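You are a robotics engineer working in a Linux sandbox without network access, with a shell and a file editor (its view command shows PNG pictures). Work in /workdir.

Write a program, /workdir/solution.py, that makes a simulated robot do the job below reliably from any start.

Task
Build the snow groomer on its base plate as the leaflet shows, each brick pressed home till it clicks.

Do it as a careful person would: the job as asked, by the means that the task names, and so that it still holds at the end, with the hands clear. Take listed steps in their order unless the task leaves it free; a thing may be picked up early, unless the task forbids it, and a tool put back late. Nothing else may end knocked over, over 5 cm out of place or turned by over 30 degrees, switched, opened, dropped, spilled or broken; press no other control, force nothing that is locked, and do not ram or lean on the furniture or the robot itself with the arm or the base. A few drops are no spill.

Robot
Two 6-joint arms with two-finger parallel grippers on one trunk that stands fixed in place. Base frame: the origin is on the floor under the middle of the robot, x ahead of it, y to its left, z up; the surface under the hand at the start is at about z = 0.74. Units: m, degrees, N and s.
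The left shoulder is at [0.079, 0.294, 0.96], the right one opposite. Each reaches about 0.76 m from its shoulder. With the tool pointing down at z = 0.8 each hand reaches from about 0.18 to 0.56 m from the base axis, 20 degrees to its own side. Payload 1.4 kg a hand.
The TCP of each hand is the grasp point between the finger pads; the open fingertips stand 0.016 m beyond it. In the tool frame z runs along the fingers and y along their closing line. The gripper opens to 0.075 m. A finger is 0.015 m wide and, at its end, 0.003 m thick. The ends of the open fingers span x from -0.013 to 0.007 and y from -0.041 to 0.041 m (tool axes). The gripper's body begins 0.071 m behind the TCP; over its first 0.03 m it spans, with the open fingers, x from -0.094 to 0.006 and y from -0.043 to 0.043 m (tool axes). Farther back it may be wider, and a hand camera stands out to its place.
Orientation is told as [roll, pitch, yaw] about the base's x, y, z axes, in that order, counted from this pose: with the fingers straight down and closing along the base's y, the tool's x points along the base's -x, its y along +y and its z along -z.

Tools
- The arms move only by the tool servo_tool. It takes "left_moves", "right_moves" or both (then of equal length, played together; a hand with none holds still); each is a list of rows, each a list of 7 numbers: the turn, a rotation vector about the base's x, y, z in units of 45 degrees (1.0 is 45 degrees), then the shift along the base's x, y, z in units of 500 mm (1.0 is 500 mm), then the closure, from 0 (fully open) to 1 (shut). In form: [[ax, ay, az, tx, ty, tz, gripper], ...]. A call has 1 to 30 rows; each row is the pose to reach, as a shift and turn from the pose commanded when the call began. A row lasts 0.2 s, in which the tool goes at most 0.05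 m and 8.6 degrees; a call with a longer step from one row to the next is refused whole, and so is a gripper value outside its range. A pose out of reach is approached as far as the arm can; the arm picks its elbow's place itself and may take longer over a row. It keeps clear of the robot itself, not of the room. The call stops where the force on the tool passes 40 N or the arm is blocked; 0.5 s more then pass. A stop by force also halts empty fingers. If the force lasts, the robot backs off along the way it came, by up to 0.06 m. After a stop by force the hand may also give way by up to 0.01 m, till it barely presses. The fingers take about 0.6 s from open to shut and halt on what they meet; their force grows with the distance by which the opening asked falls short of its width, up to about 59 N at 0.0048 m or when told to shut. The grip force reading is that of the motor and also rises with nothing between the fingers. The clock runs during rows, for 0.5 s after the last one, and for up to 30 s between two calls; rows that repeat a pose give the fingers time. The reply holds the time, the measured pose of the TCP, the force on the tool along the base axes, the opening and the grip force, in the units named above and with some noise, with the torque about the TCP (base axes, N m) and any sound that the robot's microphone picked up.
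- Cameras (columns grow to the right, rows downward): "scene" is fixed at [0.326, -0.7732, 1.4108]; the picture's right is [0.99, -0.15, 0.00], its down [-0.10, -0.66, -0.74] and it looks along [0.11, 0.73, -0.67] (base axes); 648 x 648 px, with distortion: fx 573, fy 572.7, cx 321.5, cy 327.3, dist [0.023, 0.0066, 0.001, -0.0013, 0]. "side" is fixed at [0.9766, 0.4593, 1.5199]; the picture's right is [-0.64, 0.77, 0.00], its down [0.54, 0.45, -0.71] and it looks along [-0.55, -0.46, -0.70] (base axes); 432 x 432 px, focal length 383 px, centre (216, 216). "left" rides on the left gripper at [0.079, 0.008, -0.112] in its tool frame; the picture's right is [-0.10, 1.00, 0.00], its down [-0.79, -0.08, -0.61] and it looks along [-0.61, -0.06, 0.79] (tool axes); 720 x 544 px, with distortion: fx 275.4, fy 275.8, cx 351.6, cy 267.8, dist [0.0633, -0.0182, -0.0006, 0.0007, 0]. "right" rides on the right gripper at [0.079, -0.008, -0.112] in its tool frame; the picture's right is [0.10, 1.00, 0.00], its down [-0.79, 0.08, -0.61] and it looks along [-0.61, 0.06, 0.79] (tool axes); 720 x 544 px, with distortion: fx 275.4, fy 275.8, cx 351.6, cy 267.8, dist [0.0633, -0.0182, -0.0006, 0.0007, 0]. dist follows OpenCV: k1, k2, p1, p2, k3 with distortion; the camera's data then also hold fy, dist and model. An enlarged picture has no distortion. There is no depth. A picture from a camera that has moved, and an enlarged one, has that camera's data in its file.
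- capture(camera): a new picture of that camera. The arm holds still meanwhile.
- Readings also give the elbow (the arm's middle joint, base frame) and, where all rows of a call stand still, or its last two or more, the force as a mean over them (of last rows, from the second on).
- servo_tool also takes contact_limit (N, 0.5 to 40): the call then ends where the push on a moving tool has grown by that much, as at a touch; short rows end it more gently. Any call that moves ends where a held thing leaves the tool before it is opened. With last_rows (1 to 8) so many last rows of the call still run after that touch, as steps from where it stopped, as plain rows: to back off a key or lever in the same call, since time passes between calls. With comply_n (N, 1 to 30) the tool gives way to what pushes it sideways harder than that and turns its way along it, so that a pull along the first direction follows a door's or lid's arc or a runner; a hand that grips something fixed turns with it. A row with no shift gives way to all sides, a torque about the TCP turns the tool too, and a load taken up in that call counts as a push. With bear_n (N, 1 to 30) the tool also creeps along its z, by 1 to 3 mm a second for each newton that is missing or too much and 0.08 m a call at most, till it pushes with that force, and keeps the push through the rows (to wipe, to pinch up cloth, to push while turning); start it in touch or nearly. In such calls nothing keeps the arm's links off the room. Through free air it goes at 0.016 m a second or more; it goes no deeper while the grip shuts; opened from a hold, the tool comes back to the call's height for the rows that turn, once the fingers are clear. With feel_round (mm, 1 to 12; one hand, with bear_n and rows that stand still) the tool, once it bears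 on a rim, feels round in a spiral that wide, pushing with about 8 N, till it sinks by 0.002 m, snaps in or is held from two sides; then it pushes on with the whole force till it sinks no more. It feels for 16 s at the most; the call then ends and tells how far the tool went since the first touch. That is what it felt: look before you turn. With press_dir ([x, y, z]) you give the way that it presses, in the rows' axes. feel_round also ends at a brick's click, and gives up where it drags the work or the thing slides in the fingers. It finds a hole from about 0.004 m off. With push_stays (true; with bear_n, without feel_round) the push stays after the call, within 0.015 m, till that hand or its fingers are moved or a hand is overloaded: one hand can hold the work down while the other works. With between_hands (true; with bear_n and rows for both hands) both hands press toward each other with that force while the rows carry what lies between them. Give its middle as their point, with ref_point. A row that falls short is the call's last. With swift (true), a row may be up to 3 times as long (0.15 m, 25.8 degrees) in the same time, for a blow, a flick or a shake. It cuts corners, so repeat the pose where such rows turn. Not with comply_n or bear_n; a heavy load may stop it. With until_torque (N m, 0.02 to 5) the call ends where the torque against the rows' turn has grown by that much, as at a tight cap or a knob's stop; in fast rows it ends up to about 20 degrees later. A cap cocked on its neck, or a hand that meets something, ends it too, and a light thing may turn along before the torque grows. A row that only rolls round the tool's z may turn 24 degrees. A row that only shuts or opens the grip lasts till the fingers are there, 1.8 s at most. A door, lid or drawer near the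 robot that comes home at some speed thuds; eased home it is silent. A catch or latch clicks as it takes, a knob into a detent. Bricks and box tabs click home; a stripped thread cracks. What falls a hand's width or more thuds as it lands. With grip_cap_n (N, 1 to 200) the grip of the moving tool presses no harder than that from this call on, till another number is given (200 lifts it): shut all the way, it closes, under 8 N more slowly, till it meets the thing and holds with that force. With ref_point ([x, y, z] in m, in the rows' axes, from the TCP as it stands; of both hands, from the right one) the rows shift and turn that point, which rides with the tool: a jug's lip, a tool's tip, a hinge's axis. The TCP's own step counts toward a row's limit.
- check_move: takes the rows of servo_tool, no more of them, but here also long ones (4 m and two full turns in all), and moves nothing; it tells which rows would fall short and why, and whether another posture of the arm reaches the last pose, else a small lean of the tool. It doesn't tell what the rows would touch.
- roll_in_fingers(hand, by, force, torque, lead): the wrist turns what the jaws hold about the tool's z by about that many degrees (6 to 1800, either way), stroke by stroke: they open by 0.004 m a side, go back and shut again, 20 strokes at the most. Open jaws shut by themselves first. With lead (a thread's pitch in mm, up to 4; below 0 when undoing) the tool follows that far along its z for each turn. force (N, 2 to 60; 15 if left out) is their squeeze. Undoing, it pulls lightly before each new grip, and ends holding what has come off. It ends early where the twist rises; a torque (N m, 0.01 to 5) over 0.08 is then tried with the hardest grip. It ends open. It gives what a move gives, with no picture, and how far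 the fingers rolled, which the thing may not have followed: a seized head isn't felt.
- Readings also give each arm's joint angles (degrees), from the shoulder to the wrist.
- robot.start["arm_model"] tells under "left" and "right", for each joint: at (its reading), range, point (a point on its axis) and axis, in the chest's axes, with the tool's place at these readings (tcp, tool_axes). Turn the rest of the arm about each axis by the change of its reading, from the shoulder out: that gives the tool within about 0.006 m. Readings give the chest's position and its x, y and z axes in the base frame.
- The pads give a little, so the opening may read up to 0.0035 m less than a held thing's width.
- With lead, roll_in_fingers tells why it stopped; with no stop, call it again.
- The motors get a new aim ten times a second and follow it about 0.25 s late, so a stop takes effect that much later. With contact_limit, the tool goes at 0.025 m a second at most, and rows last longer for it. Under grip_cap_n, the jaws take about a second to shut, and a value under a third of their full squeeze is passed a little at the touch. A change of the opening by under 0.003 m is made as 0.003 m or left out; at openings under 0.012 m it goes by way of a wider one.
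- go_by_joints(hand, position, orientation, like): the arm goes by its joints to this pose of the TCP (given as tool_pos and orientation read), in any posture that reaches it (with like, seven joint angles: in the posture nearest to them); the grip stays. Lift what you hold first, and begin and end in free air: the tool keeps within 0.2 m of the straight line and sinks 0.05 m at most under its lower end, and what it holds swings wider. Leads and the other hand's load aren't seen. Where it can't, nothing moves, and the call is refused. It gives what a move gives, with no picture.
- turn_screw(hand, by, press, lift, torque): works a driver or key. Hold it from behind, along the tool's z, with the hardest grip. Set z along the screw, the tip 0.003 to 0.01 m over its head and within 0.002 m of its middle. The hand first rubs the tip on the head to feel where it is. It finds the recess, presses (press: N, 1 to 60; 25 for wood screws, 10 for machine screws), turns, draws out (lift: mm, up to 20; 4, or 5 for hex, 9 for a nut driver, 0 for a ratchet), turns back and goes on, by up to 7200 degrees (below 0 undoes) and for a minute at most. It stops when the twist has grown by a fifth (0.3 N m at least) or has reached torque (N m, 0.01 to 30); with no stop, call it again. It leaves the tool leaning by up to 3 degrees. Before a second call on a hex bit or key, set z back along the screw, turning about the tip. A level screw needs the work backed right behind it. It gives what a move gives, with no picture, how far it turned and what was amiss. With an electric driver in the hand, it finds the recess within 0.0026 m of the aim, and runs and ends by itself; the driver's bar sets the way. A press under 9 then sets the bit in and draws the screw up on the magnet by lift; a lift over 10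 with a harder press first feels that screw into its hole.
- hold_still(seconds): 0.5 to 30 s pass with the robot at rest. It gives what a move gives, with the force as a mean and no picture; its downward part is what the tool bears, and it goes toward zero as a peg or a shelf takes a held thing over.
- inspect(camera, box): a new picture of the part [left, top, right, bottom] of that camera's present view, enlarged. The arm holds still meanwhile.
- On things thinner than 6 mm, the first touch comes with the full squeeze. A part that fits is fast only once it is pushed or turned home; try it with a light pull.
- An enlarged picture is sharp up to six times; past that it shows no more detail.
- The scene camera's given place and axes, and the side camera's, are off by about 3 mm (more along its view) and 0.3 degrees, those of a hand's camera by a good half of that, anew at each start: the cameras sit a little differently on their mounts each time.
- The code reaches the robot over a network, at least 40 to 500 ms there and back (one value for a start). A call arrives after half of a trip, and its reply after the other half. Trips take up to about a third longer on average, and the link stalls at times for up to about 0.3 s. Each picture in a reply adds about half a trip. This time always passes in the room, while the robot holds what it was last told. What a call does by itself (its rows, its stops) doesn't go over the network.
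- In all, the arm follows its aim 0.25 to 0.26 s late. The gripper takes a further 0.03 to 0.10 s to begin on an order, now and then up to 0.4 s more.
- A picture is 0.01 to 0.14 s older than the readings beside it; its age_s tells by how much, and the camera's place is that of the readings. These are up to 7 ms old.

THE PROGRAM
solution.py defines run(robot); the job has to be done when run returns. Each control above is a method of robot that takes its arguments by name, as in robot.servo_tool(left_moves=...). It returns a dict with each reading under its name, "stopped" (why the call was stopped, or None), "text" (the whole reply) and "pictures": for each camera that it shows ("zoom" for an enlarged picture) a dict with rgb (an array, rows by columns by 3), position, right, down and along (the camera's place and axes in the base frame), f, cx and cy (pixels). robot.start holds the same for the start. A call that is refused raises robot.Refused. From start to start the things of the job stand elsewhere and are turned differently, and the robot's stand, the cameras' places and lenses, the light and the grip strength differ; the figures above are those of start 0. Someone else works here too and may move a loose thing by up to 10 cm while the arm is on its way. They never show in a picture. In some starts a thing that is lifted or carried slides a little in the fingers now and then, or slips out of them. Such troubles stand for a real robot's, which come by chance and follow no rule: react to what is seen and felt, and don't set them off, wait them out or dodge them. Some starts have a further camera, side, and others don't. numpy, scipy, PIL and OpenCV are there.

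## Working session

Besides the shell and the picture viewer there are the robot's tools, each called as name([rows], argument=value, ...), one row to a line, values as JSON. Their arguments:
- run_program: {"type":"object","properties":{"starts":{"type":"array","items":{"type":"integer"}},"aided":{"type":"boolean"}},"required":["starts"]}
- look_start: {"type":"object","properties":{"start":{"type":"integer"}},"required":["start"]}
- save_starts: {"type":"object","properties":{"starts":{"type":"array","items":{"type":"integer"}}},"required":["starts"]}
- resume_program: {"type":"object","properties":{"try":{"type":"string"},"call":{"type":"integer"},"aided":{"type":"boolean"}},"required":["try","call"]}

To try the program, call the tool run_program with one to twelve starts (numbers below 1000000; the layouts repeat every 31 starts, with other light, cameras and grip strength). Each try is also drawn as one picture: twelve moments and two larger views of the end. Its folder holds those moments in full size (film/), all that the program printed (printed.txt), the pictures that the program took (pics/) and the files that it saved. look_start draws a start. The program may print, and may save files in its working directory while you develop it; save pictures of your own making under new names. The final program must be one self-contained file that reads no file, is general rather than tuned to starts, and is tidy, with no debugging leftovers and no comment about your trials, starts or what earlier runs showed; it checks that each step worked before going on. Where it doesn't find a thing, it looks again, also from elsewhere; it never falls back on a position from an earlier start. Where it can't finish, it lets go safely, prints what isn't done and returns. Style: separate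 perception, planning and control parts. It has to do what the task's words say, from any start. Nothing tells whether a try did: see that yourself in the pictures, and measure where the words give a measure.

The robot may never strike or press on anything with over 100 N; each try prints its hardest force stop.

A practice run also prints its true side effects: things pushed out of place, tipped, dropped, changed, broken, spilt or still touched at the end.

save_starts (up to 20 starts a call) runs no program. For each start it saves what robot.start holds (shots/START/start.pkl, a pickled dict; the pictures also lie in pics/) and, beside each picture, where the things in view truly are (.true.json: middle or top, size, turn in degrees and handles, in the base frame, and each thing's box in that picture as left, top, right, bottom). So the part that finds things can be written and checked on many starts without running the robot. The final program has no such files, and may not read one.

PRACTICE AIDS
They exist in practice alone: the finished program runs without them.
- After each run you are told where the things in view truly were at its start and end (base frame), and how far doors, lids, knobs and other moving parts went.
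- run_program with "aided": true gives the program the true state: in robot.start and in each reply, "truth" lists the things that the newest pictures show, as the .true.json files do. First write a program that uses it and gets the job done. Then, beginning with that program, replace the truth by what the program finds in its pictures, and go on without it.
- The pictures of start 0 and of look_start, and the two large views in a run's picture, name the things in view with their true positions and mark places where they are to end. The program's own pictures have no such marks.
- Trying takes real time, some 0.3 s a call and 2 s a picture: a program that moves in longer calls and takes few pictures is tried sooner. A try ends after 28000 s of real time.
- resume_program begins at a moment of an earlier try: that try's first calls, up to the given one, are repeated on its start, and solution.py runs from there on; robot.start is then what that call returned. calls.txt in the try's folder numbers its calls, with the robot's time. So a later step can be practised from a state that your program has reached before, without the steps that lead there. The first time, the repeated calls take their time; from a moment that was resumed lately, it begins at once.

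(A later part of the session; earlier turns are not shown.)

```bash
cd /workdir; cat src/i_work.py
```

```text
# ======================================================================================
# Control: taking, setting down and pressing home
# ======================================================================================

FIRM, HARD, HARDEST = (18, 30), (36,), (46,)    # steps of a push, N; the robot's own limit cuts the last one short


def step_against(miss):
    """The step that makes up for a miss across the arm. A small one wouldn't get through the play of the joints."""
    return -np.sign(miss) * max(0.85 * abs(miss), 0.0006) * (abs(miss) > 0.00035)


@dataclass
class Load:
    brick: Brick
    grasp: Grasp
    held: np.ndarray        # the brick's pose in the tool's frame
    score: float = 1.0
    seen: bool = True


class Hand(Arm):
    """An arm with its skills. Each looks before it acts, checks the outcome and raises Mishap if that is wrong."""

    def __init__(self, link, name, world):
        super().__init__(link, name)
        self.world, self.load, self.parked = world, None, False

    def hold(self, load):
        self.load, self.world.in_hand = load, load and load.brick

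    def mounted(self, view):
        view = super().mounted(view)
        if self.load:
            view.hand_mask |= covered(view, [(self.load.brick.shape, view.tool @ self.load.held)], 0.003)
        return view

    # ---- getting about

    def checked(self, reply):
        if self.load and ("left the tool" in reply["text"] or self.opening < self.load.grasp.width - 0.006):
            brick = self.load.brick
            brick.pose = self.pose @ self.load.held
            self.world.dropped.append(brick)
            self.hold(None)
            raise Mishap(f"the {brick.shape} slipped out of the {self}")
        return reply

    def go(self, goal, over=0.012):
        """Goes up, across and down to the goal, clear of all known things."""
        points = hand_points(0.03, OPEN)
        if self.load:
            points = np.r_[points, apply(self.load.held, footing(self.load.brick.shape))]
        self.parked = False
        poses = route(self.model, self.pose, goal, points, self.world, over)
        if self.checked(self.move(*poses, row_shift=0.026 if self.load else self.ROW_SHIFT))["stopped"]:
            raise Mishap(f"the {self} was stopped on its way")

    def park(self):
        if not self.parked:
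            self.go(stance(self.model, 25 * np.sign(self.model.base[1]), 0.24, 0.26, 15), 0.04)
            self.parked = True

    def rise(self, height):
        """Goes straight up. What is left of a push takes up part of the way, so it goes on till it is there."""
        goal = within_reach(self.model, raised(self.pose, height))
        for _ in range(5):
            self.checked(self.move(goal, row_shift=0.015))
            if (goal - self.pose)[2, 3] < 0.003:
                break

    def ease(self, point):
        """Takes a push through that point off, down to a light touch."""
        for _ in range(3):
            self.checked(self.lean(self.pushing(3, point)))
            if self.force[2] < 7:
                break

    def lower(self, goal, short):
        """Goes down to the goal gently; tells whether something held it up by more than `short`."""
        for limit in (10, 18):
            if not self.checked(self.move(goal, row_shift=0.005, contact_limit=limit))["stopped"] or self.force[2] > 6:
                break
        return (self.pose - goal)[2, 3] > short

    # ---- taking

    def aim(self, pose, grasp, locate):
        """Hovers over a thing till a look confirms where it is; returns its pose as this hand sees it."""
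        over = 0.016 if grasp.touch else 0.028
        self.set_opening(grasp.opening)
        self.go(raised(pose @ grasp.approach, over + 0.008))
        for span in (0.016, 0.005, 0.004):
            pose = locate(pose, span)
            if reach_margin(self.model, pose @ grasp.approach) < 0.5:
                raise OutOfReach(f"the {self} doesn't reach far enough")
            hover = raised(pose @ grasp.approach, over)
            if span < 0.01 and np.linalg.norm((hover - self.pose)[:2, 3]) < 0.003:
                break
            self.move(hover)
        return pose

    def straddle(self, pose, grasp, locate):
        """Sets the fingertips down on the face beside two rows of studs; returns the thing's pose then.

        They push only once the studs are between them, since a push on its rim would tip a brick over."""
        rest, over = pose, STUD_HEIGHT + 0.003
        self.move(raised(pose @ grasp.approach, over), row_shift=0.005)
        for _ in range(14):
            pose = locate(slid(rest, pose), 0.004)
            target = slid(rest, pose) @ grasp.approach
            miss, height = (self.pose - target)[:3, 3], (self.pose - pose @ grasp.approach)[2, 3]
            down = (target - self.aimed)[2, 3]
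            if height < 0.0031 and abs(miss @ target[:3, 1]) < 0.0025 and np.linalg.norm(miss[:2]) < 0.0035:
                if grasp.width > PITCH:
                    self.grip(grasp.width + 0.001)
                self.steer(raised(self.aimed, down - 0.0025), row_shift=0.002)
                return slid(rest, pose)
            if height < STUD_HEIGHT + 0.0006:
                self.steer(raised(self.aimed, down + over + 0.001), row_shift=0.004)
            elif abs(miss @ target[:3, 1]) > 0.0011 or np.linalg.norm(miss[:2]) > 0.0022:
                self.move(shifted(raised(target, over), miss * [0.1, 0.1, 0]), row_shift=0.004)
            else:
                self.move(raised(self.pose, 0.0008 - miss[2]), row_shift=0.003)
        self.rise(0.03)
        raise Mishap(f"the {self} doesn't get its fingertips down beside the studs")

    def take(self, pose, grasp, locate):
        """Shuts the fingers on a thing that `locate` finds near this pose; returns its pose in the tool's frame."""
        pose = self.aim(pose, grasp, locate)
        if grasp.touch:
            pose = self.straddle(pose, grasp, locate)
        elif self.lower(pose @ grasp.approach, 0.0045):
            self.rise(0.03)
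            raise Mishap(f"the {self} touched something on its way down")
        self.grip(0)
        width = self.opening
        if not -0.0042 < width - grasp.width < 0.002:
            self.grip(grasp.opening)
            self.rise(0.035)
            raise Mishap(f"the {self} shut at {width * 1000:.0f} mm instead of {grasp.width * 1000:.0f} mm")
        held = inv(self.pose) @ pose @ grasp.approach @ inv(grasp.pose)
        held[1, 3] = inv(grasp.pose)[1, 3]
        return held

    def locate_brick(self, brick, pose, span):
        """Looks for a loose brick within `span` of this pose; returns its pose as this hand sees it."""
        world, shape = self.world, brick.shape
        view = self.look(apply(pose, shape.outline * (1 + (span + 0.004) / shape.half.min() * np.r_[1, 1, 0])), 150)
        pose, score = fit_near(view, shape, pose, span, world.things(brick))
        if score < 0.45:
            world.loose.remove(brick)
            raise Mishap(f"the {shape} isn't where it was")
        world.place(brick, pose)
        return pose

    def pick(self, brick, grasp):
        held = self.take(brick.pose, grasp, functools.partial(self.locate_brick, brick))
        self.world.loose.remove(brick)
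        self.hold(Load(brick, grasp, held))
        self.rise(0.03)
        self.measure_load()

    def measure_load(self):
        """Measures how the brick sits in the fingers. Only a close view tells its distance well."""
        load = self.load
        view = self.look(apply(self.pose @ load.held, load.brick.shape.outline * 1.3))
        held, score = fit_held(view, load.brick.shape, load.held, load.score)
        load.seen = score > 0.35
        if load.seen:
            load.held, load.score = held, score

    def look_at_load(self, more):
        """A view of the brick in the fingers and of further points; it is measured anew if it has slid."""
        load = self.load
        view = self.look(np.r_[apply(self.pose @ load.held, load.brick.shape.outline * 1.3), more], 150)
        if not (load.seen and sits_as_before(view, load.brick.shape, load.held)):
            self.measure_load()
        return view

    # ---- setting down

    def let_go(self, opening):
        """Opens while it still pushes lightly, so that the fingers don't prise up what they held."""
        self.hold(None)
        self.grip(opening)
        if self.opening < opening - 0.002:
            self.grip(self.opening)         # fingers that strain against studs would lift the plate
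        self.rise(0.042)

    def put_down(self):
        load = self.load
        self.checked(self.bear(4, 7))
        self.world.place(load.brick, self.pose @ load.held)
        self.world.loose.append(load.brick)
        self.let_go(load.grasp.opening)

    def put(self, goal):
        self.go(raised(goal, 0.03) @ inv(self.load.held))
        self.measure_load()
        if self.lower(goal @ inv(self.load.held), 0.01):
            self.rise(0.03)
            raise Mishap(f"something is in the way of the {self.load.brick.shape}")
        self.put_down()

    # ---- the plate

    def locate_plate(self, guesses, span, view=None, others=()):
        world = self.world
        view = view or self.look(apply(guesses[0], BASE_PLATE.corners * 1.2), 300)
        pose, score = fit_model(view, world.model(), guesses, [*others, *world.bricks()], span)
        world.plate_lost = score < (0.5 if span > 0.004 else 0.35)
        if world.plate_lost:
            raise Mishap("the base plate isn't where it was")
        world.plate = world.level(pose)
        return pose

    def track_plate(self, pose, span):
        return self.locate_plate([pose], 0.6 * span)

    def drag(self, grasp, goal):
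        """Slides the plate over the mat by two rows of its studs."""
        world = self.world
        held = self.take(world.plate, grasp, self.track_plate)
        slack = raised(inv(world.plate) @ self.pose @ held, -0.001)
        reply = self.steer(*(plate_path(world.plate, goal, 9)[1:] @ slack @ inv(held)), row_shift=0.012)
        world.plate = world.level(self.pose @ held)
        self.ease(self.pose[:3, 3])
        self.let_go(grasp.opening)
        self.locate_plate([world.plate], 0.008)
        if reply["stopped"]:
            raise Mishap("the base plate didn't slide all the way")

    # ---- the model

    @property
    def unclicked(self):
        return len(self.world.built) - self.link.bricks_home

    def tamp(self, poke):
        """Presses on the model's studs with the fingertips, harder and harder, till no click is missing."""
        target = self.aim(self.world.plate, poke, self.track_plate) @ poke.pose
        self.move(raised(target, -0.004), row_shift=0.005)
        tips = apply(self.pose, PAD)
        spot = tips[tips[:, 2] < tips[:, 2].min() + 0.002].mean(0)
        for force in FIRM + HARD + HARDEST:
            if self.unclicked > 0 and gap(self.pose, target)[0] < 0.008 + 0.0003 * self.force[2]:
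                self.press(force, spot)
        self.ease(spot)
        self.rise(0.04)

    def check_seat(self, seat):
        """Looks at the model. A brick that hasn't clicked and plainly isn't in its seat counts as loose again."""
        world = self.world
        self.grip(OPEN)
        view = self.look(apply(world.plate, BASE_PLATE.corners * 1.2), 300)
        plate = self.locate_plate([world.plate], 0.009, view)
        others = [(shape, plate @ pose) for shape, pose in world.model(seat)] + world.bricks()
        pose = elsewhere(view, seat.shape, plate @ seat.pose, others)
        if pose is not None:
            world.built.remove(seat)
            world.dropped.append(Brick(seat.shape, pose))
            raise Mishap(f"the {seat.shape} isn't in its seat")


class Insertion:
    """Brings the brick in a hand over its place, lines it up by sight and presses it onto the studs."""

    HOVER = STUD_HEIGHT + 0.003
    NEAR, WIDE = 0.003, 0.009       # how far from where it is thought to be the plate is looked for
    TOUCH = 2.0                     # N; under a harder push the brick drags the plate instead of sliding on it
    PAST = 0.0009                   # how far past its place a stroke takes the brick
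    AIMS = np.array([0, 0, 0, 6, -6, 0, 10, -10, 0]) / 10000      # how far beside its place, rub by rub
    LANDINGS, LOOKS = 2, 8

    def __init__(self, hand, seat, place):
        self.hand, self.world, self.seat, self.place = hand, hand.world, seat, place
        self.load, self.plate = hand.load, hand.world.plate
        self.rest = self.plate @ place      # the place as it showed while nothing touched the model
        self.touching, self.home_before = False, hand.link.bricks_home
        self.side = 1                       # whether the brick is being rubbed out or in

    @property
    def clicked(self):
        return self.hand.link.bricks_home > self.home_before

    @property
    def brick(self):
        return self.hand.pose @ self.load.held

    @property
    def target(self):
        """The place as it is with the plate flat on the mat, though the brick may be rocking or lifting that."""
        return slid(self.rest, self.plate @ self.place)

    def tool_for(self, shift):
        """The tool's pose with the brick shifted so from its place, in the plate's axes."""
        return self.plate @ shifted(self.place, shift) @ inv(self.load.held)

    def measure(self, span=NEAR):
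        """Looks at brick and plate in one picture; returns the brick's pose from its place."""
        reach, rim = (0.045, BASE_PLATE.half) if span == self.NEAR else (0.2, BASE_PLATE.half + 0.02)
        around = (self.place[:2, 3] + box_points((-reach, -reach), (reach, reach))).clip(-rim, rim)
        view = self.hand.look_at_load(apply(self.plate, np.c_[around, [THIN] * len(around)]))
        if not self.load.seen:
            raise Mishap(f"the {self.seat.shape} doesn't show in the {self.hand} as it should")
        brick, guesses = view.tool @ self.load.held, [self.plate]
        if self.touching:       # the arm bends under a push, and the plate may have gone along with the brick
            bent = (inv(self.plate @ self.place) @ brick)[2, 3] - STUD_HEIGHT
            guesses += [raised(self.plate, bent)] * bool(abs(bent) > 0.0015) + [raised(brick, -0.002) @ inv(self.place)]
        self.plate = self.hand.locate_plate(guesses, span, view, [(self.seat.shape, brick)])
        if not self.touching:
            self.rest = self.plate @ self.place
        return inv(self.plate @ self.place) @ brick

    def measure_in_touch(self):
        try:
            return self.measure()
        except Mishap:
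            return self.measure(self.WIDE)

    def offset(self, error):
        """How far sideways this pose takes the brick's worst socket from its stud."""
        sockets = self.seat.shape.studs * [1, 1, 0]
        return np.linalg.norm((apply(error, sockets) - sockets)[:, :2], axis=1).max()

    def seems_caught(self, error):
        """Whether the studs' rims seem to have found the sockets, which lets the brick sink a little."""
        return error[2, 3] < 0.0038 and self.offset(error) < 0.001 or error[2, 3] < 0.0044 and self.offset(error) < 0.00045

    def on_studs(self, error):
        return error[2, 3] < 0.0025 and self.offset(error) < 0.001 or error[2, 3] < 0.0034 and self.offset(error) < 0.0006

    def finger_room(self, opening):
        return spare_room(built_before(self.seat), self.place @ inv(self.load.held), self.load.grasp, opening).min()

    def way_in(self):
        """The shift at which the brick is over its neighbours and clear of their walls."""
        blocks, foot = built_before(self.seat), apply(raised(self.place, self.HOVER), footing(self.seat.shape))
        asides = sorted(box_points((-0.003, -0.003), (0.003, 0.003), 0.0029), key=np.linalg.norm)
        aside = max(asides, key=lambda a: min(blocks.room(foot + np.r_[a, 0]).min().round(4), 0.0028))
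        return np.r_[aside, self.HOVER + max(blocks.lift(foot, 0.012), 0)]

    def approach(self):
        hand, shift = self.hand, self.way_in()
        hand.go(self.tool_for(shift + UP * 0.013))
        self.measure(self.WIDE)
        if self.finger_room(self.load.grasp.release) < -0.0015:
            raise Mishap(f"the {self.seat.shape} sits in the fingers so that they would meet the model")
        for _ in range(3):
            if shift[2] > self.HOVER + 0.004:
                hand.checked(hand.move(self.tool_for(shift + UP * 0.004), row_shift=0.006))
                self.measure()
            if not hand.lower(self.tool_for(np.r_[shift[:2], self.HOVER]), 0.0045):
                return
            hand.rise(0.014)
            self.measure(self.WIDE)
        hand.rise(0.03)
        raise Mishap(f"the {self.seat.shape} touches something on its way in")

    @property
    def axes(self):
        """The ways out from the arm's base, across the arm, and up."""
        out = unit(np.r_[self.brick[:2, 3] - self.hand.model.base, 0])
        return np.array([out, np.cross(UP, out), UP])

    def amiss(self):
        """How far the brick is from its place, along the axes."""
        return self.axes @ (self.brick - self.plate @ self.place)[:3, 3]

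    def lead(self):
        """How far the command is ahead of the brick, along the axes."""
        return self.axes @ (self.hand.aimed @ self.load.held - self.brick)[:3, 3]

    def askew(self):
        """The turn that the brick needs, as far as that is worth stirring the wrist."""
        needed = displacement(self.brick, self.target)[3:]
        tilted = np.linalg.norm(needed[:2]) > np.radians(2.0 if self.touching else 1.0)
        return needed * [0.85 * tilted, 0.85 * tilted, self.offset(upright(0, 0, 0, needed[2])) > 0.0003]

    def nudge(self, shift, by=(0, 0, 0), row_shift=0.004):
        """Shifts the command along the axes and turns it about the brick."""
        hand, held = self.hand, self.load.held
        goal = displaced(hand.aimed @ held, np.r_[shift @ self.axes, by])
        hand.checked(hand.steer(goal @ inv(held), row_shift=row_shift))

    def line_up(self):
        """Lines the brick up just over its studs."""
        for look in range(1, self.LOOKS + 1):
            self.measure()
            if self.hand.model.margin(self.tool_for(0)) < 0:
                raise OutOfReach(f"the {self.hand} doesn't reach the place of the {self.seat.shape}")
            (out, across, height), by = self.amiss(), self.askew()
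            if look == self.LOOKS or abs(across) < 0.0006 and abs(out) < 0.002 and not by.any():
                return
            self.nudge([-0.6 * out, step_against(across), 0.5 * (self.HOVER - height)], by)

    def touch_down(self):
        out, _, height = self.amiss()
        self.touching = True
        self.nudge([-0.5 * out, 0, STUD_HEIGHT - height - 0.0018], row_shift=0.0015)

    def rub(self, aim):
        """Rubs the brick in and out over its place with a light touch, `aim` beside it; ends early if it sinks."""
        aside, by = step_against(self.amiss()[1] - aim), self.askew()
        for _ in range(3):
            out, _, height = self.amiss()
            if self.side * out > self.PAST or self.side * self.lead()[0] > 0.006:
                self.side = -self.side
            lacking = self.TOUCH - self.hand.force[2]
            down = 0.0004 * lacking + max(height - STUD_HEIGHT - 0.0003, 0) * (lacking > 0)
            stroke = self.side * (self.PAST + 0.0012) - out
            self.nudge(np.clip([stroke, aside, -down], [-0.004, -0.003, -0.0015], [0.004, 0.003, 0.001]), by, 0.0012)
            aside, by = 0, (0, 0, 0)
            if self.amiss()[2] < min(height - 0.0004, 0.0037):
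                return

    def push(self, forces):
        for force in forces:
            if not self.clicked:
                self.hand.checked(self.hand.press(force, self.brick[:3, 3]))

    def rock(self):
        """Pushes on each side of the brick in turn, which takes down an edge that still stands up."""
        reach = np.r_[np.minimum(0.65 * self.seat.shape.half, PITCH), 0]
        for side in ([0, 0, 0], [1, 0, 0], [-1, 0, 0], [0, 1, 0], [0, -1, 0]):
            if not self.clicked:
                self.hand.checked(self.hand.shift_push(HARD[0] - 2, apply(self.brick, side * reach)))

    def press_in(self):
        """Presses the brick down where it is; tells whether it went onto its studs."""
        if abs(self.lead()[0]) > 0.0015:
            self.nudge([-0.8 * self.lead()[0], 0, 0])
        self.push(FIRM)
        if self.clicked or self.on_studs(self.measure_in_touch()):
            self.push(HARD)
            self.rock()
            return True
        self.hand.ease(self.brick[:3, 3])
        self.measure_in_touch()
        return False

    def seek(self):
        """Sets the brick down and rubs till it catches, then presses it in; tells whether that worked."""
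        self.touch_down()
        near = 0        # for how many looks running the brick has stayed near its place
        for aim in (None, *self.AIMS):
            if aim is not None:
                self.rub(aim)
            error = self.measure_in_touch()
            near = near + 1 if aim is not None and self.offset(error) < 0.001 else 0
            if self.seems_caught(error) or near > 1:
                if self.press_in():
                    return True
                near = 0
        return False

    def comes_off(self):
        """Lifts the brick a little; tells whether it came off the model. If not, it has lifted that too."""
        self.hand.rise(0.007)
        self.measure(self.WIDE)
        error = self.measure()
        self.touching = error[2, 3] < 0.0038 and self.offset(error) < 0.002
        return not self.touching

    def press_back(self, forces):
        """Presses down a brick that may be holding the model up."""
        self.nudge(self.axes @ (raised(self.target, 0.002) - self.brick)[:3, 3] - self.lead(), row_shift=0.003)
        self.push(forces)

    def engage(self):
        """Gets the brick's sockets onto the studs and pushes it down; tells whether that worked."""
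        for _ in range(self.LANDINGS):
            self.line_up()
            if self.seek():
                return True
            if not self.comes_off():
                self.press_back(FIRM + HARD)
                return True
        return False

    def run(self):
        hand, grasp = self.hand, self.load.grasp
        self.approach()
        try:
            engaged, sure = self.engage(), True
        except Mishap:
            if not (hand.load and self.touching):
                raise
            engaged, sure = True, False     # it may hold on the studs, and lifting it would lift the plate
            self.press_back(FIRM)
        if not engaged:
            hand.rise(0.04)
            raise Mishap(f"the {self.seat.shape} doesn't go onto its studs")
        hand.ease(self.brick[:3, 3])
        self.world.plate = self.world.level(self.brick @ inv(self.place))
        hand.let_go(grasp.opening if self.finger_room(grasp.opening) > 0 else grasp.release)
        self.world.built.append(self.seat)
        if sure or self.clicked:
            hand.locate_plate([self.world.plate], 0.009)
        else:
            hand.check_seat(self.seat)
```

```bash
cd /workdir; cat src/j_job.py; cat src/f_plan.py
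```

```text
# ======================================================================================
# The job
# ======================================================================================

class Job:
    PATIENCE = 16       # mishaps before it gives up

    def __init__(self, robot):
        link = Link(robot)
        self.world = World()
        self.hands = [Hand(link, name, self.world) for name in ("right", "left")]
        self.fixed = [Camera(link, name) for name in ("scene", "side") if name in robot.start["pictures"]]
        self.planner = Planner([hand.model for hand in self.hands], self.world)
        self.active = self.hands[0]
        self.given_up = 0       # clicks that are missing in spite of pressing
        self.pops_seen = 0      # pops that have been seen to

    def use(self, hand):
        """Gives the table to one hand, or to none."""
        for other in self.hands:
            if other is not hand:
                other.park()
        self.active = hand or self.active
        return hand

    def calibrate(self):
        """Each hand looks at the plate from several postures, which tells where it truly is for given readings."""
        world, sightings = self.world, []

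        def sight(hand, pose, wides):
            hand.go(pose, 0.06)
            wides.append(hand.look())
            found = find_plate(hand, wides[-1], world)
            if found:
                plate, view = found
                sightings.append(Sighting(hand.model, view.q, view.read, inv(view.pose) @ plate))
                world.plate = calibrate(sightings)
                world.table = world.plate[2, 3]
            return found

        views = [camera.lens for camera in self.fixed]
        for hand in self.hands:
            self.use(hand)
            wides, inward = [], -np.sign(hand.model.base[1])
            if not any(sight(hand, stance(hand.model, inward * azimuth, radius, 0.3, 25), wides)
                       for azimuth, radius in ((0, 0.22), (20, 0.3), (35, 0.36), (-15, 0.36))):
                raise Mishap(f"the {hand} finds no base plate")
            for pose in calibration_poses(hand.model, world.plate, 5):
                sight(hand, pose, wides)
            hand.model.tips = find_fingertips(wides, hand.model.mount, hand.opening)
            world.plate = calibrate(sightings)
            hand.model.leeway = np.array([0.03, 0.03, 0.01, 0.02, 0.02, 0.2])
            self.look_round(hand, stance(hand.model, 0, 0.22, 0.32, 22), own_side=True)
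            views += map(hand.placed, wides)
        if scatter(sightings, world.plate) > 0.005:
            raise Mishap("the sightings of the base plate don't agree")
        return views

    def compare_shades(self, views):
        """Glare and shadows mislead in any one view, so black, grey and white are told apart over many."""
        for view in views:
            for brick, shade in shades_in(view, self.world.lookalikes(), self.world.table).items():
                brick.shades.append(shade)
        self.world.name_by_shade()

    def look_round(self, camera, pose=None, own_side=False):
        """Brings the world up to date with what one camera sees."""
        world = self.world
        self.use(None if pose is None else camera)
        if pose is not None:
            camera.go(pose, 0.04)
        wide = camera.look()
        colours = Colours(wide, world.table)
        world.mat.add(wide, colours, world.table)
        if world.plate_lost:
            found = find_plate(camera, wide, world)
            if not found:
                return
            world.plate, world.plate_lost, self.planner.site = world.level(found[0]), False, None
        world.loose[:] = [brick for brick in world.loose if not is_gone(wide, colours, brick.shape, brick.pose)]
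        finds = find_bricks(camera, wide, colours, world, lambda spot: not own_side or spot[1] * camera.model.base[1] > -0.005)
        world.add(finds)

    def take_stock(self):
        """Looks from one place after another till the plate and all bricks that are still needed are found."""
        hands = sorted(self.hands, key=lambda hand: hand is not self.active)
        places = [(hand, stance(hand.model, 0, 0.22, 0.32, 22)) for hand in hands] + [(camera, None) for camera in self.fixed]
        places += [(hand, stance(hand.model, -np.sign(hand.model.base[1]) * azimuth, radius, height, tilt))
                   for radius, height, tilt in ((0.38, 0.24, 35), (0.24, 0.18, 5), (0.48, 0.16, 40))
                   for hand in hands for azimuth in (25, -5, -30)]
        for camera, pose in places:
            self.look_round(camera, pose)
            if not self.world.plate_lost and not self.world.missing():
                return

    def seek_dropped(self):
        """Looks for a brick that got away near where it last was."""
        world, hand = self.world, self.active
        brick = world.dropped.pop()
        hand.set_opening(OPEN)
        hand.rise(0.03)
        view = hand.look(apply(brick.pose, box_points((-0.07, -0.07, -0.04), (0.07, 0.07, 0))), 200)
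        for find in find_strays(view, brick.shape, brick.pose, world):
            if world.bears(brick.shape, find.pose):
                world.place(brick, find.pose)
                world.loose.append(brick)
                return

    def hand_for(self, hold):
        return self.use(next(hand for hand in self.hands if hand.model is hold.arm))

    def carry_out(self, step):
        hand = self.hand_for(step.hold)
        if step.brick is None:
            hand.drag(step.hold.grasp, step.goal)
            return
        hand.pick(step.brick, step.hold.grasp)
        if step.seat:
            Insertion(hand, step.seat, step.goal).run()
        else:
            self.put(hand, step.goal)

    def put(self, hand, goal):
        try:
            hand.put(goal)
        except Mishap:
            if hand.load:
                self.planner.bad_spots = np.r_[self.planner.bad_spots, [goal[:3, 3]]]
            raise

    def set_aside(self, hand):
        load = hand.load
        grasp = replace(load.grasp, pose=inv(load.held), approach=inv(load.held))
        load.brick.pose = self.world.level(hand.pose @ load.held)
        step = self.planner.set_aside(load.brick, Hold(0, hand.model, grasp))
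        if not step:
            raise Mishap(f"there is no room for the {load.brick.shape}")
        self.put(self.use(hand), step.goal)

    def press_home(self, allowed):
        """Presses on the newest brick, and on the others if it may be one of them, till only so many clicks are missing."""
        built, link = self.world.built, self.active.link
        any_of_them = link.pops > self.pops_seen or allowed < self.given_up
        for seat in built[::-1] if any_of_them else built[-1:]:
            for hold in self.planner.tamps(seat)[:5 if seat is built[-1] else 2]:
                if self.active.unclicked > allowed:
                    self.hand_for(hold).tamp(hold.grasp)
            if self.active.unclicked > self.given_up and seat is built[-1]:
                self.active.check_seat(seat)
        self.given_up, self.pops_seen = max(self.active.unclicked, 0), link.pops

    def look_closer(self):
        """Makes sure of where the bricks for the next seat are; from afar they may seem out of reach."""
        for brick in [b for b in self.world.loose if b.shape is self.world.to_build()[0].shape]:
            hand = min(self.hands, key=lambda hand: np.linalg.norm(brick.pose[:2, 3] - hand.model.base))
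            x, y = brick.pose[:2, 3] - hand.model.base
            self.use(hand).set_opening(OPEN)
            hand.go(stance(hand.model, np.degrees(np.arctan2(y, x)), np.clip(np.hypot(x, y) - 0.12, 0.25, 0.58), 0.11, 40))
            hand.locate_brick(brick, brick.pose, 0.02)

    def recover(self, doubt):
        """Frees the hands and makes sure of where things are."""
        world = self.world
        if world.plate_lost:
            self.take_stock()
        for hand in self.hands:
            if hand.load:
                self.set_aside(hand)
        while world.dropped:
            self.seek_dropped()
        if doubt or any(seat.shape in world.missing() for seat in world.to_build()[:1]):
            self.take_stock()

    def plan(self):
        step = self.planner.next_step()
        if step is None:
            self.look_closer()
            step = self.planner.next_step()
        if step is None:
            self.world.loose[:] = [brick for brick in self.world.loose if not brick.astray]
        return step

    def build(self):
        world, doubt, mishaps, dead_ends = self.world, False, 0, 0
        for _ in range(150):
            step = None
            try:
                self.recover(doubt)
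                doubt = False
                self.given_up = min(self.given_up, max(self.active.unclicked, 0))
                allowed = self.given_up if world.to_build() else 0
                if self.active.unclicked > allowed:
                    self.press_home(allowed)
                if not world.to_build():
                    return
                step = self.plan()
                dead_ends = dead_ends + 1 if step is None else 0
                if step is None:
                    raise Mishap("no way on is seen")
                self.carry_out(step)
            except Mishap as mishap:
                print(mishap)
                doubt, mishaps = not isinstance(mishap, OutOfReach), mishaps + 1
                if step:
                    self.planner.shun(step)
                if mishaps > self.PATIENCE or dead_ends > 1:
                    return

    def prepare(self):
        for _ in range(3):
            try:
                views = self.calibrate()
                if self.world.missing():
                    self.take_stock()
                self.compare_shades(views)
                return True
            except Mishap as mishap:
                print(mishap)
        return False

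    def finish(self):
        """Frees the hands, takes them away and tells what isn't done."""
        for hand in self.hands:
            try:
                if hand.load:
                    hand.lower(raised(hand.pose, self.world.table - (hand.pose @ hand.load.held)[2, 3]), 0)
                    hand.put_down()
                hand.park()
            except Mishap as mishap:
                print(mishap)
        for seat in self.world.to_build():
            print(f"not done: the {seat.shape} of step {seat.step}")
        if self.active.unclicked > 0:
            print(f"not done: {self.active.unclicked} of the bricks on the plate didn't click")

    def run(self):
        if self.prepare():
            self.build()
        self.finish()


def run(robot):
    Job(robot).run()


# ======================================================================================
# Planning: what is where, and how much room it leaves
# ======================================================================================

@dataclass(eq=False)
class Brick:
    shape: Shape
    pose: np.ndarray
    shades: list = field(default_factory=list)
    astray: bool = False        # it doesn't stand upright on the mat


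class Mat:
    """The part of the table that has been seen to be bare mat, with the holes that things make filled in."""

    CELL = 0.005

    def __init__(self):
        axes = [np.arange(low, high, self.CELL) for low, high in WORK_AREA.T]
        self.cells = np.stack(np.meshgrid(*axes, indexing="ij"), -1)
        self.seen = np.zeros(self.cells.shape[:2], bool)
        self.inset = np.zeros(self.seen.shape)

    def add(self, view, colours, table):
        points = np.dstack([self.cells, np.full(self.seen.shape, table)])
        pixels = view.project(points)
        self.seen |= morph(view.inside(pixels) & view.at(colours.mat, pixels), cv2.MORPH_OPEN, 3)
        whole = morph(np.pad(self.seen, 40), cv2.MORPH_CLOSE, 0.17 / self.CELL)
        self.inset = cv2.distanceTransform(whole.astype(np.uint8), cv2.DIST_L2, 5)[40:-40, 40:-40] * self.CELL

    def depth(self, points):
        """How far inside the mat's edge the points are."""
        index = np.round((points[..., :2] - WORK_AREA[0]) / self.CELL).astype(int).clip(0, np.array(self.seen.shape) - 1)
        return self.inset[index[..., 0], index[..., 1]]


class World:
    """What the robot knows of the table and the things on it."""

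    def __init__(self):
        self.table, self.mat = TABLE, Mat()
        self.plate, self.plate_lost = None, False
        self.loose, self.built, self.in_hand = [], [], None
        self.dropped = []       # bricks that got away, with the poses that they last had

    def model(self, without=None):
        """The plate and what is built on it, in the plate's frame."""
        return alone(BASE_PLATE) + [(seat.shape, seat.pose) for seat in self.built if seat is not without]

    def bricks(self, without=None):
        return [(brick.shape, brick.pose) for brick in self.loose if brick is not without]

    def things(self, without=None):
        model = [] if self.plate is None else [(shape, self.plate @ pose) for shape, pose in self.model(without)]
        return model + self.bricks(without)

    def to_build(self):
        return [seat for seat in LEAFLET if seat not in self.built]

    def missing(self):
        """The shapes that are still needed and whose places aren't known."""
        shapes = [seat.shape for seat in self.to_build()]
        for brick in filter(None, self.loose + [self.in_hand]):
            shapes.remove(brick.shape)
        return shapes

    def add(self, finds):
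        """Takes in the finds that stand for missing bricks, best first."""
        for find in sorted(finds, key=lambda find: -find.score):
            fitting = [shape for shape in self.missing() if alike(shape, find.shape)]
            if fitting and all(gap(brick.pose, find.pose)[0] > 0.014 for brick in self.loose):
                self.loose.append(Brick(fitting[0], self.level(find.pose), [find.shade]))
        self.name_by_shade()

    def lookalikes(self):
        """The loose bricks that only their shade tells apart."""
        return [brick for brick in self.loose if alike(brick.shape, GREY_2X4)]

    def name_by_shade(self):
        bricks = self.lookalikes()
        shapes = [shape for shape in self.missing() + [brick.shape for brick in bricks] if alike(shape, GREY_2X4)]
        if bricks:
            misfit = np.subtract.outer([np.median(b.shades) for b in bricks], [SHADES[s.colour] for s in shapes]) ** 2
            for i, j in zip(*linear_sum_assignment(misfit * [[min(len(b.shades), 5)] for b in bricks])):
                bricks[i].shape = shapes[j]

    def level(self, pose):
        """The pose as it must be for a thing that stands on the table."""
        return upright(*pose[:2, 3], self.table, yaw_of(pose))

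    def bears(self, shape, pose):
        """Whether a brick with this pose would rest on the table or on something that stands there."""
        points = apply(pose, shape.points[shape.on_body])
        return -0.003 < max(Blocks(self.things()).lift(points, 1e-4), self.table - points[:, 2].min()) < 0.007

    def place(self, brick, pose):
        """Notes where a brick lies."""
        corners = apply(inv(self.plate) @ pose, brick.shape.corners)
        brick.astray = tilt_of(pose) > 0.12 or (abs(corners[:, :2]) < BASE_PLATE.half - 0.003).all(1).any()
        brick.pose = pose if brick.astray else self.level(pose)


class Blocks:
    """Upright boxes that stand for things, two for each: one for its body and one for its studs."""

    def __init__(self, things):
        rows = []
        for shape, pose in things:
            if tilt_of(pose) < 0.08:
                low, high = shape.studs.min(0), shape.studs.max(0)
                x, y, top = apply(pose, (low + high) / 2)
                rows.append([*pose[:2, 3], yaw_of(pose), *shape.half, top])
                rows.append([x, y, yaw_of(pose), *((high - low)[:2] / 2 + STUD_RADIUS), top + STUD_HEIGHT])
            else:
                points = apply(pose, shape.outline)
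                centre, sides, angle = cv2.minAreaRect(points[:, :2].astype(np.float32))
                rows += [[*centre, np.radians(angle), sides[0] / 2, sides[1] / 2, points[:, 2].max()]] * 2
        rows = np.array(rows).reshape(-1, 6)
        self.centre, self.yaw, self.half, self.top = rows[:, :2], rows[:, 2], rows[:, 3:5], rows[:, 5]

    def beside(self, points):
        """The level distance from each point to each box."""
        x, y = np.moveaxis(points[..., None, :2] - self.centre, -1, 0)
        cos, sin = np.cos(self.yaw), np.sin(self.yaw)
        return np.hypot(np.maximum(abs(x * cos + y * sin) - self.half[:, 0], 0),
                        np.maximum(abs(y * cos - x * sin) - self.half[:, 1], 0))

    def room(self, points):
        """The distance, sideways or upward, from each point to each box."""
        return np.maximum(self.beside(points), points[..., 2:] - self.top)

    def lift(self, points, aside):
        """How far the points have to rise to be over every box that is within `aside` of them."""
        return np.where(self.beside(points) < aside, self.top - points[:, 2:], -1).max(initial=-1)


@functools.lru_cache(None)
def footing(shape):
    """Points all round the underside of a shape."""
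    return shape.points[shape.on_body & (shape.points[:, 2] < 0.001)][::2]


def route(arm, start, goal, points, world, over):
    """Poses that take the hand up, across and down; `points` ride with the tool and pass over all things."""
    ends = arm.joints(np.array([start, goal]))
    if np.isnan(ends).any():
        return [goal]
    count = 1 + int(max(gap(start, goal)[0] / 0.025, np.degrees(abs(ends[1] - ends[0]).max()) / 6))
    blocks, poses, needed = Blocks(world.things()), [], world.table + BRICK + STUD_HEIGHT + over
    for share in np.linspace(0, 1, count + 1):
        pose = arm.forward(ends[0] + share * (ends[1] - ends[0]))
        pose[2, 3] = start[2, 3] + share * (goal - start)[2, 3]
        swept = apply(pose, points)
        poses.append((pose, swept[:, 2].min()))
        needed = max(needed, swept[:, 2].min() + blocks.lift(swept, 0.02) + over)
    across = [within_reach(arm, raised(pose, max(0, needed - lowest))) for pose, lowest in poses]
    return across[:1] + across + across[-1:] + [goal]


def within_reach(arm, pose):
    """The pose itself, or the nearest one toward the arm's base that the arm reaches."""
    inward = unit(np.r_[arm.base - pose[:2, 3], 0])
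    for distance in np.arange(0, 0.05, 0.004):
        if arm.margin(shifted(pose, inward * distance)) > 0:
            return shifted(pose, inward * distance)
    return pose


def stance(arm, azimuth, radius, height, tilt, spin=0):
    """A tool pose given round the arm's base; angles in degrees."""
    azimuth, tilt, spin = np.radians([azimuth, tilt, spin])
    position = np.r_[arm.base + radius * np.array([np.cos(azimuth), np.sin(azimuth)]), TABLE + height]
    return frame(position, tool_rotation(azimuth, tilt) @ turn(UP * spin))


def calibration_poses(arm, plate, count):
    """Poses of widely differing joint angles from which the hand's camera has a clear view of the plate."""
    inward = -np.sign(arm.base[1])
    poses = np.array([stance(arm, inward * azimuth, *rest) for azimuth in (-25, 0, 20, 40)
                      for rest in itertools.product((0.22, 0.33, 0.44), (0.14, 0.24), (-15, 5, 25, 45), range(-90, 91, 30))])
    corners, good = apply(plate, BASE_PLATE.corners), []
    for pose in poses[arm.margin(poses) > 10]:
        camera = pose @ arm.true_mount
        x, y, z = apply(inv(camera), corners).T
        sight = camera[:3, 3] - plate[:3, 3]
        if (z > 0.05).all() and (abs(x / z) < 1.0).all() and (abs(y / z + 0.5) < 0.33).all() \
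                and unit(sight)[2] > 0.4 and apply(pose, HAND)[:, 2].min() > TABLE + 0.12:
            good.append(pose)
    if not good:
        return []
    joints = arm.joints(np.array(good)) * [1, 1, 1, 1, 1, 0.4]
    chosen = [int(np.argmin([np.linalg.norm((pose - plate)[:3, 3]) for pose in good]))]
    while len(chosen) < min(count, len(good)):
        chosen.append(int(np.linalg.norm(joints[:, None] - joints[chosen], axis=2).min(1).argmax()))
    return [good[i] for i in sorted(chosen, key=lambda i: joints[i, 5])]
```

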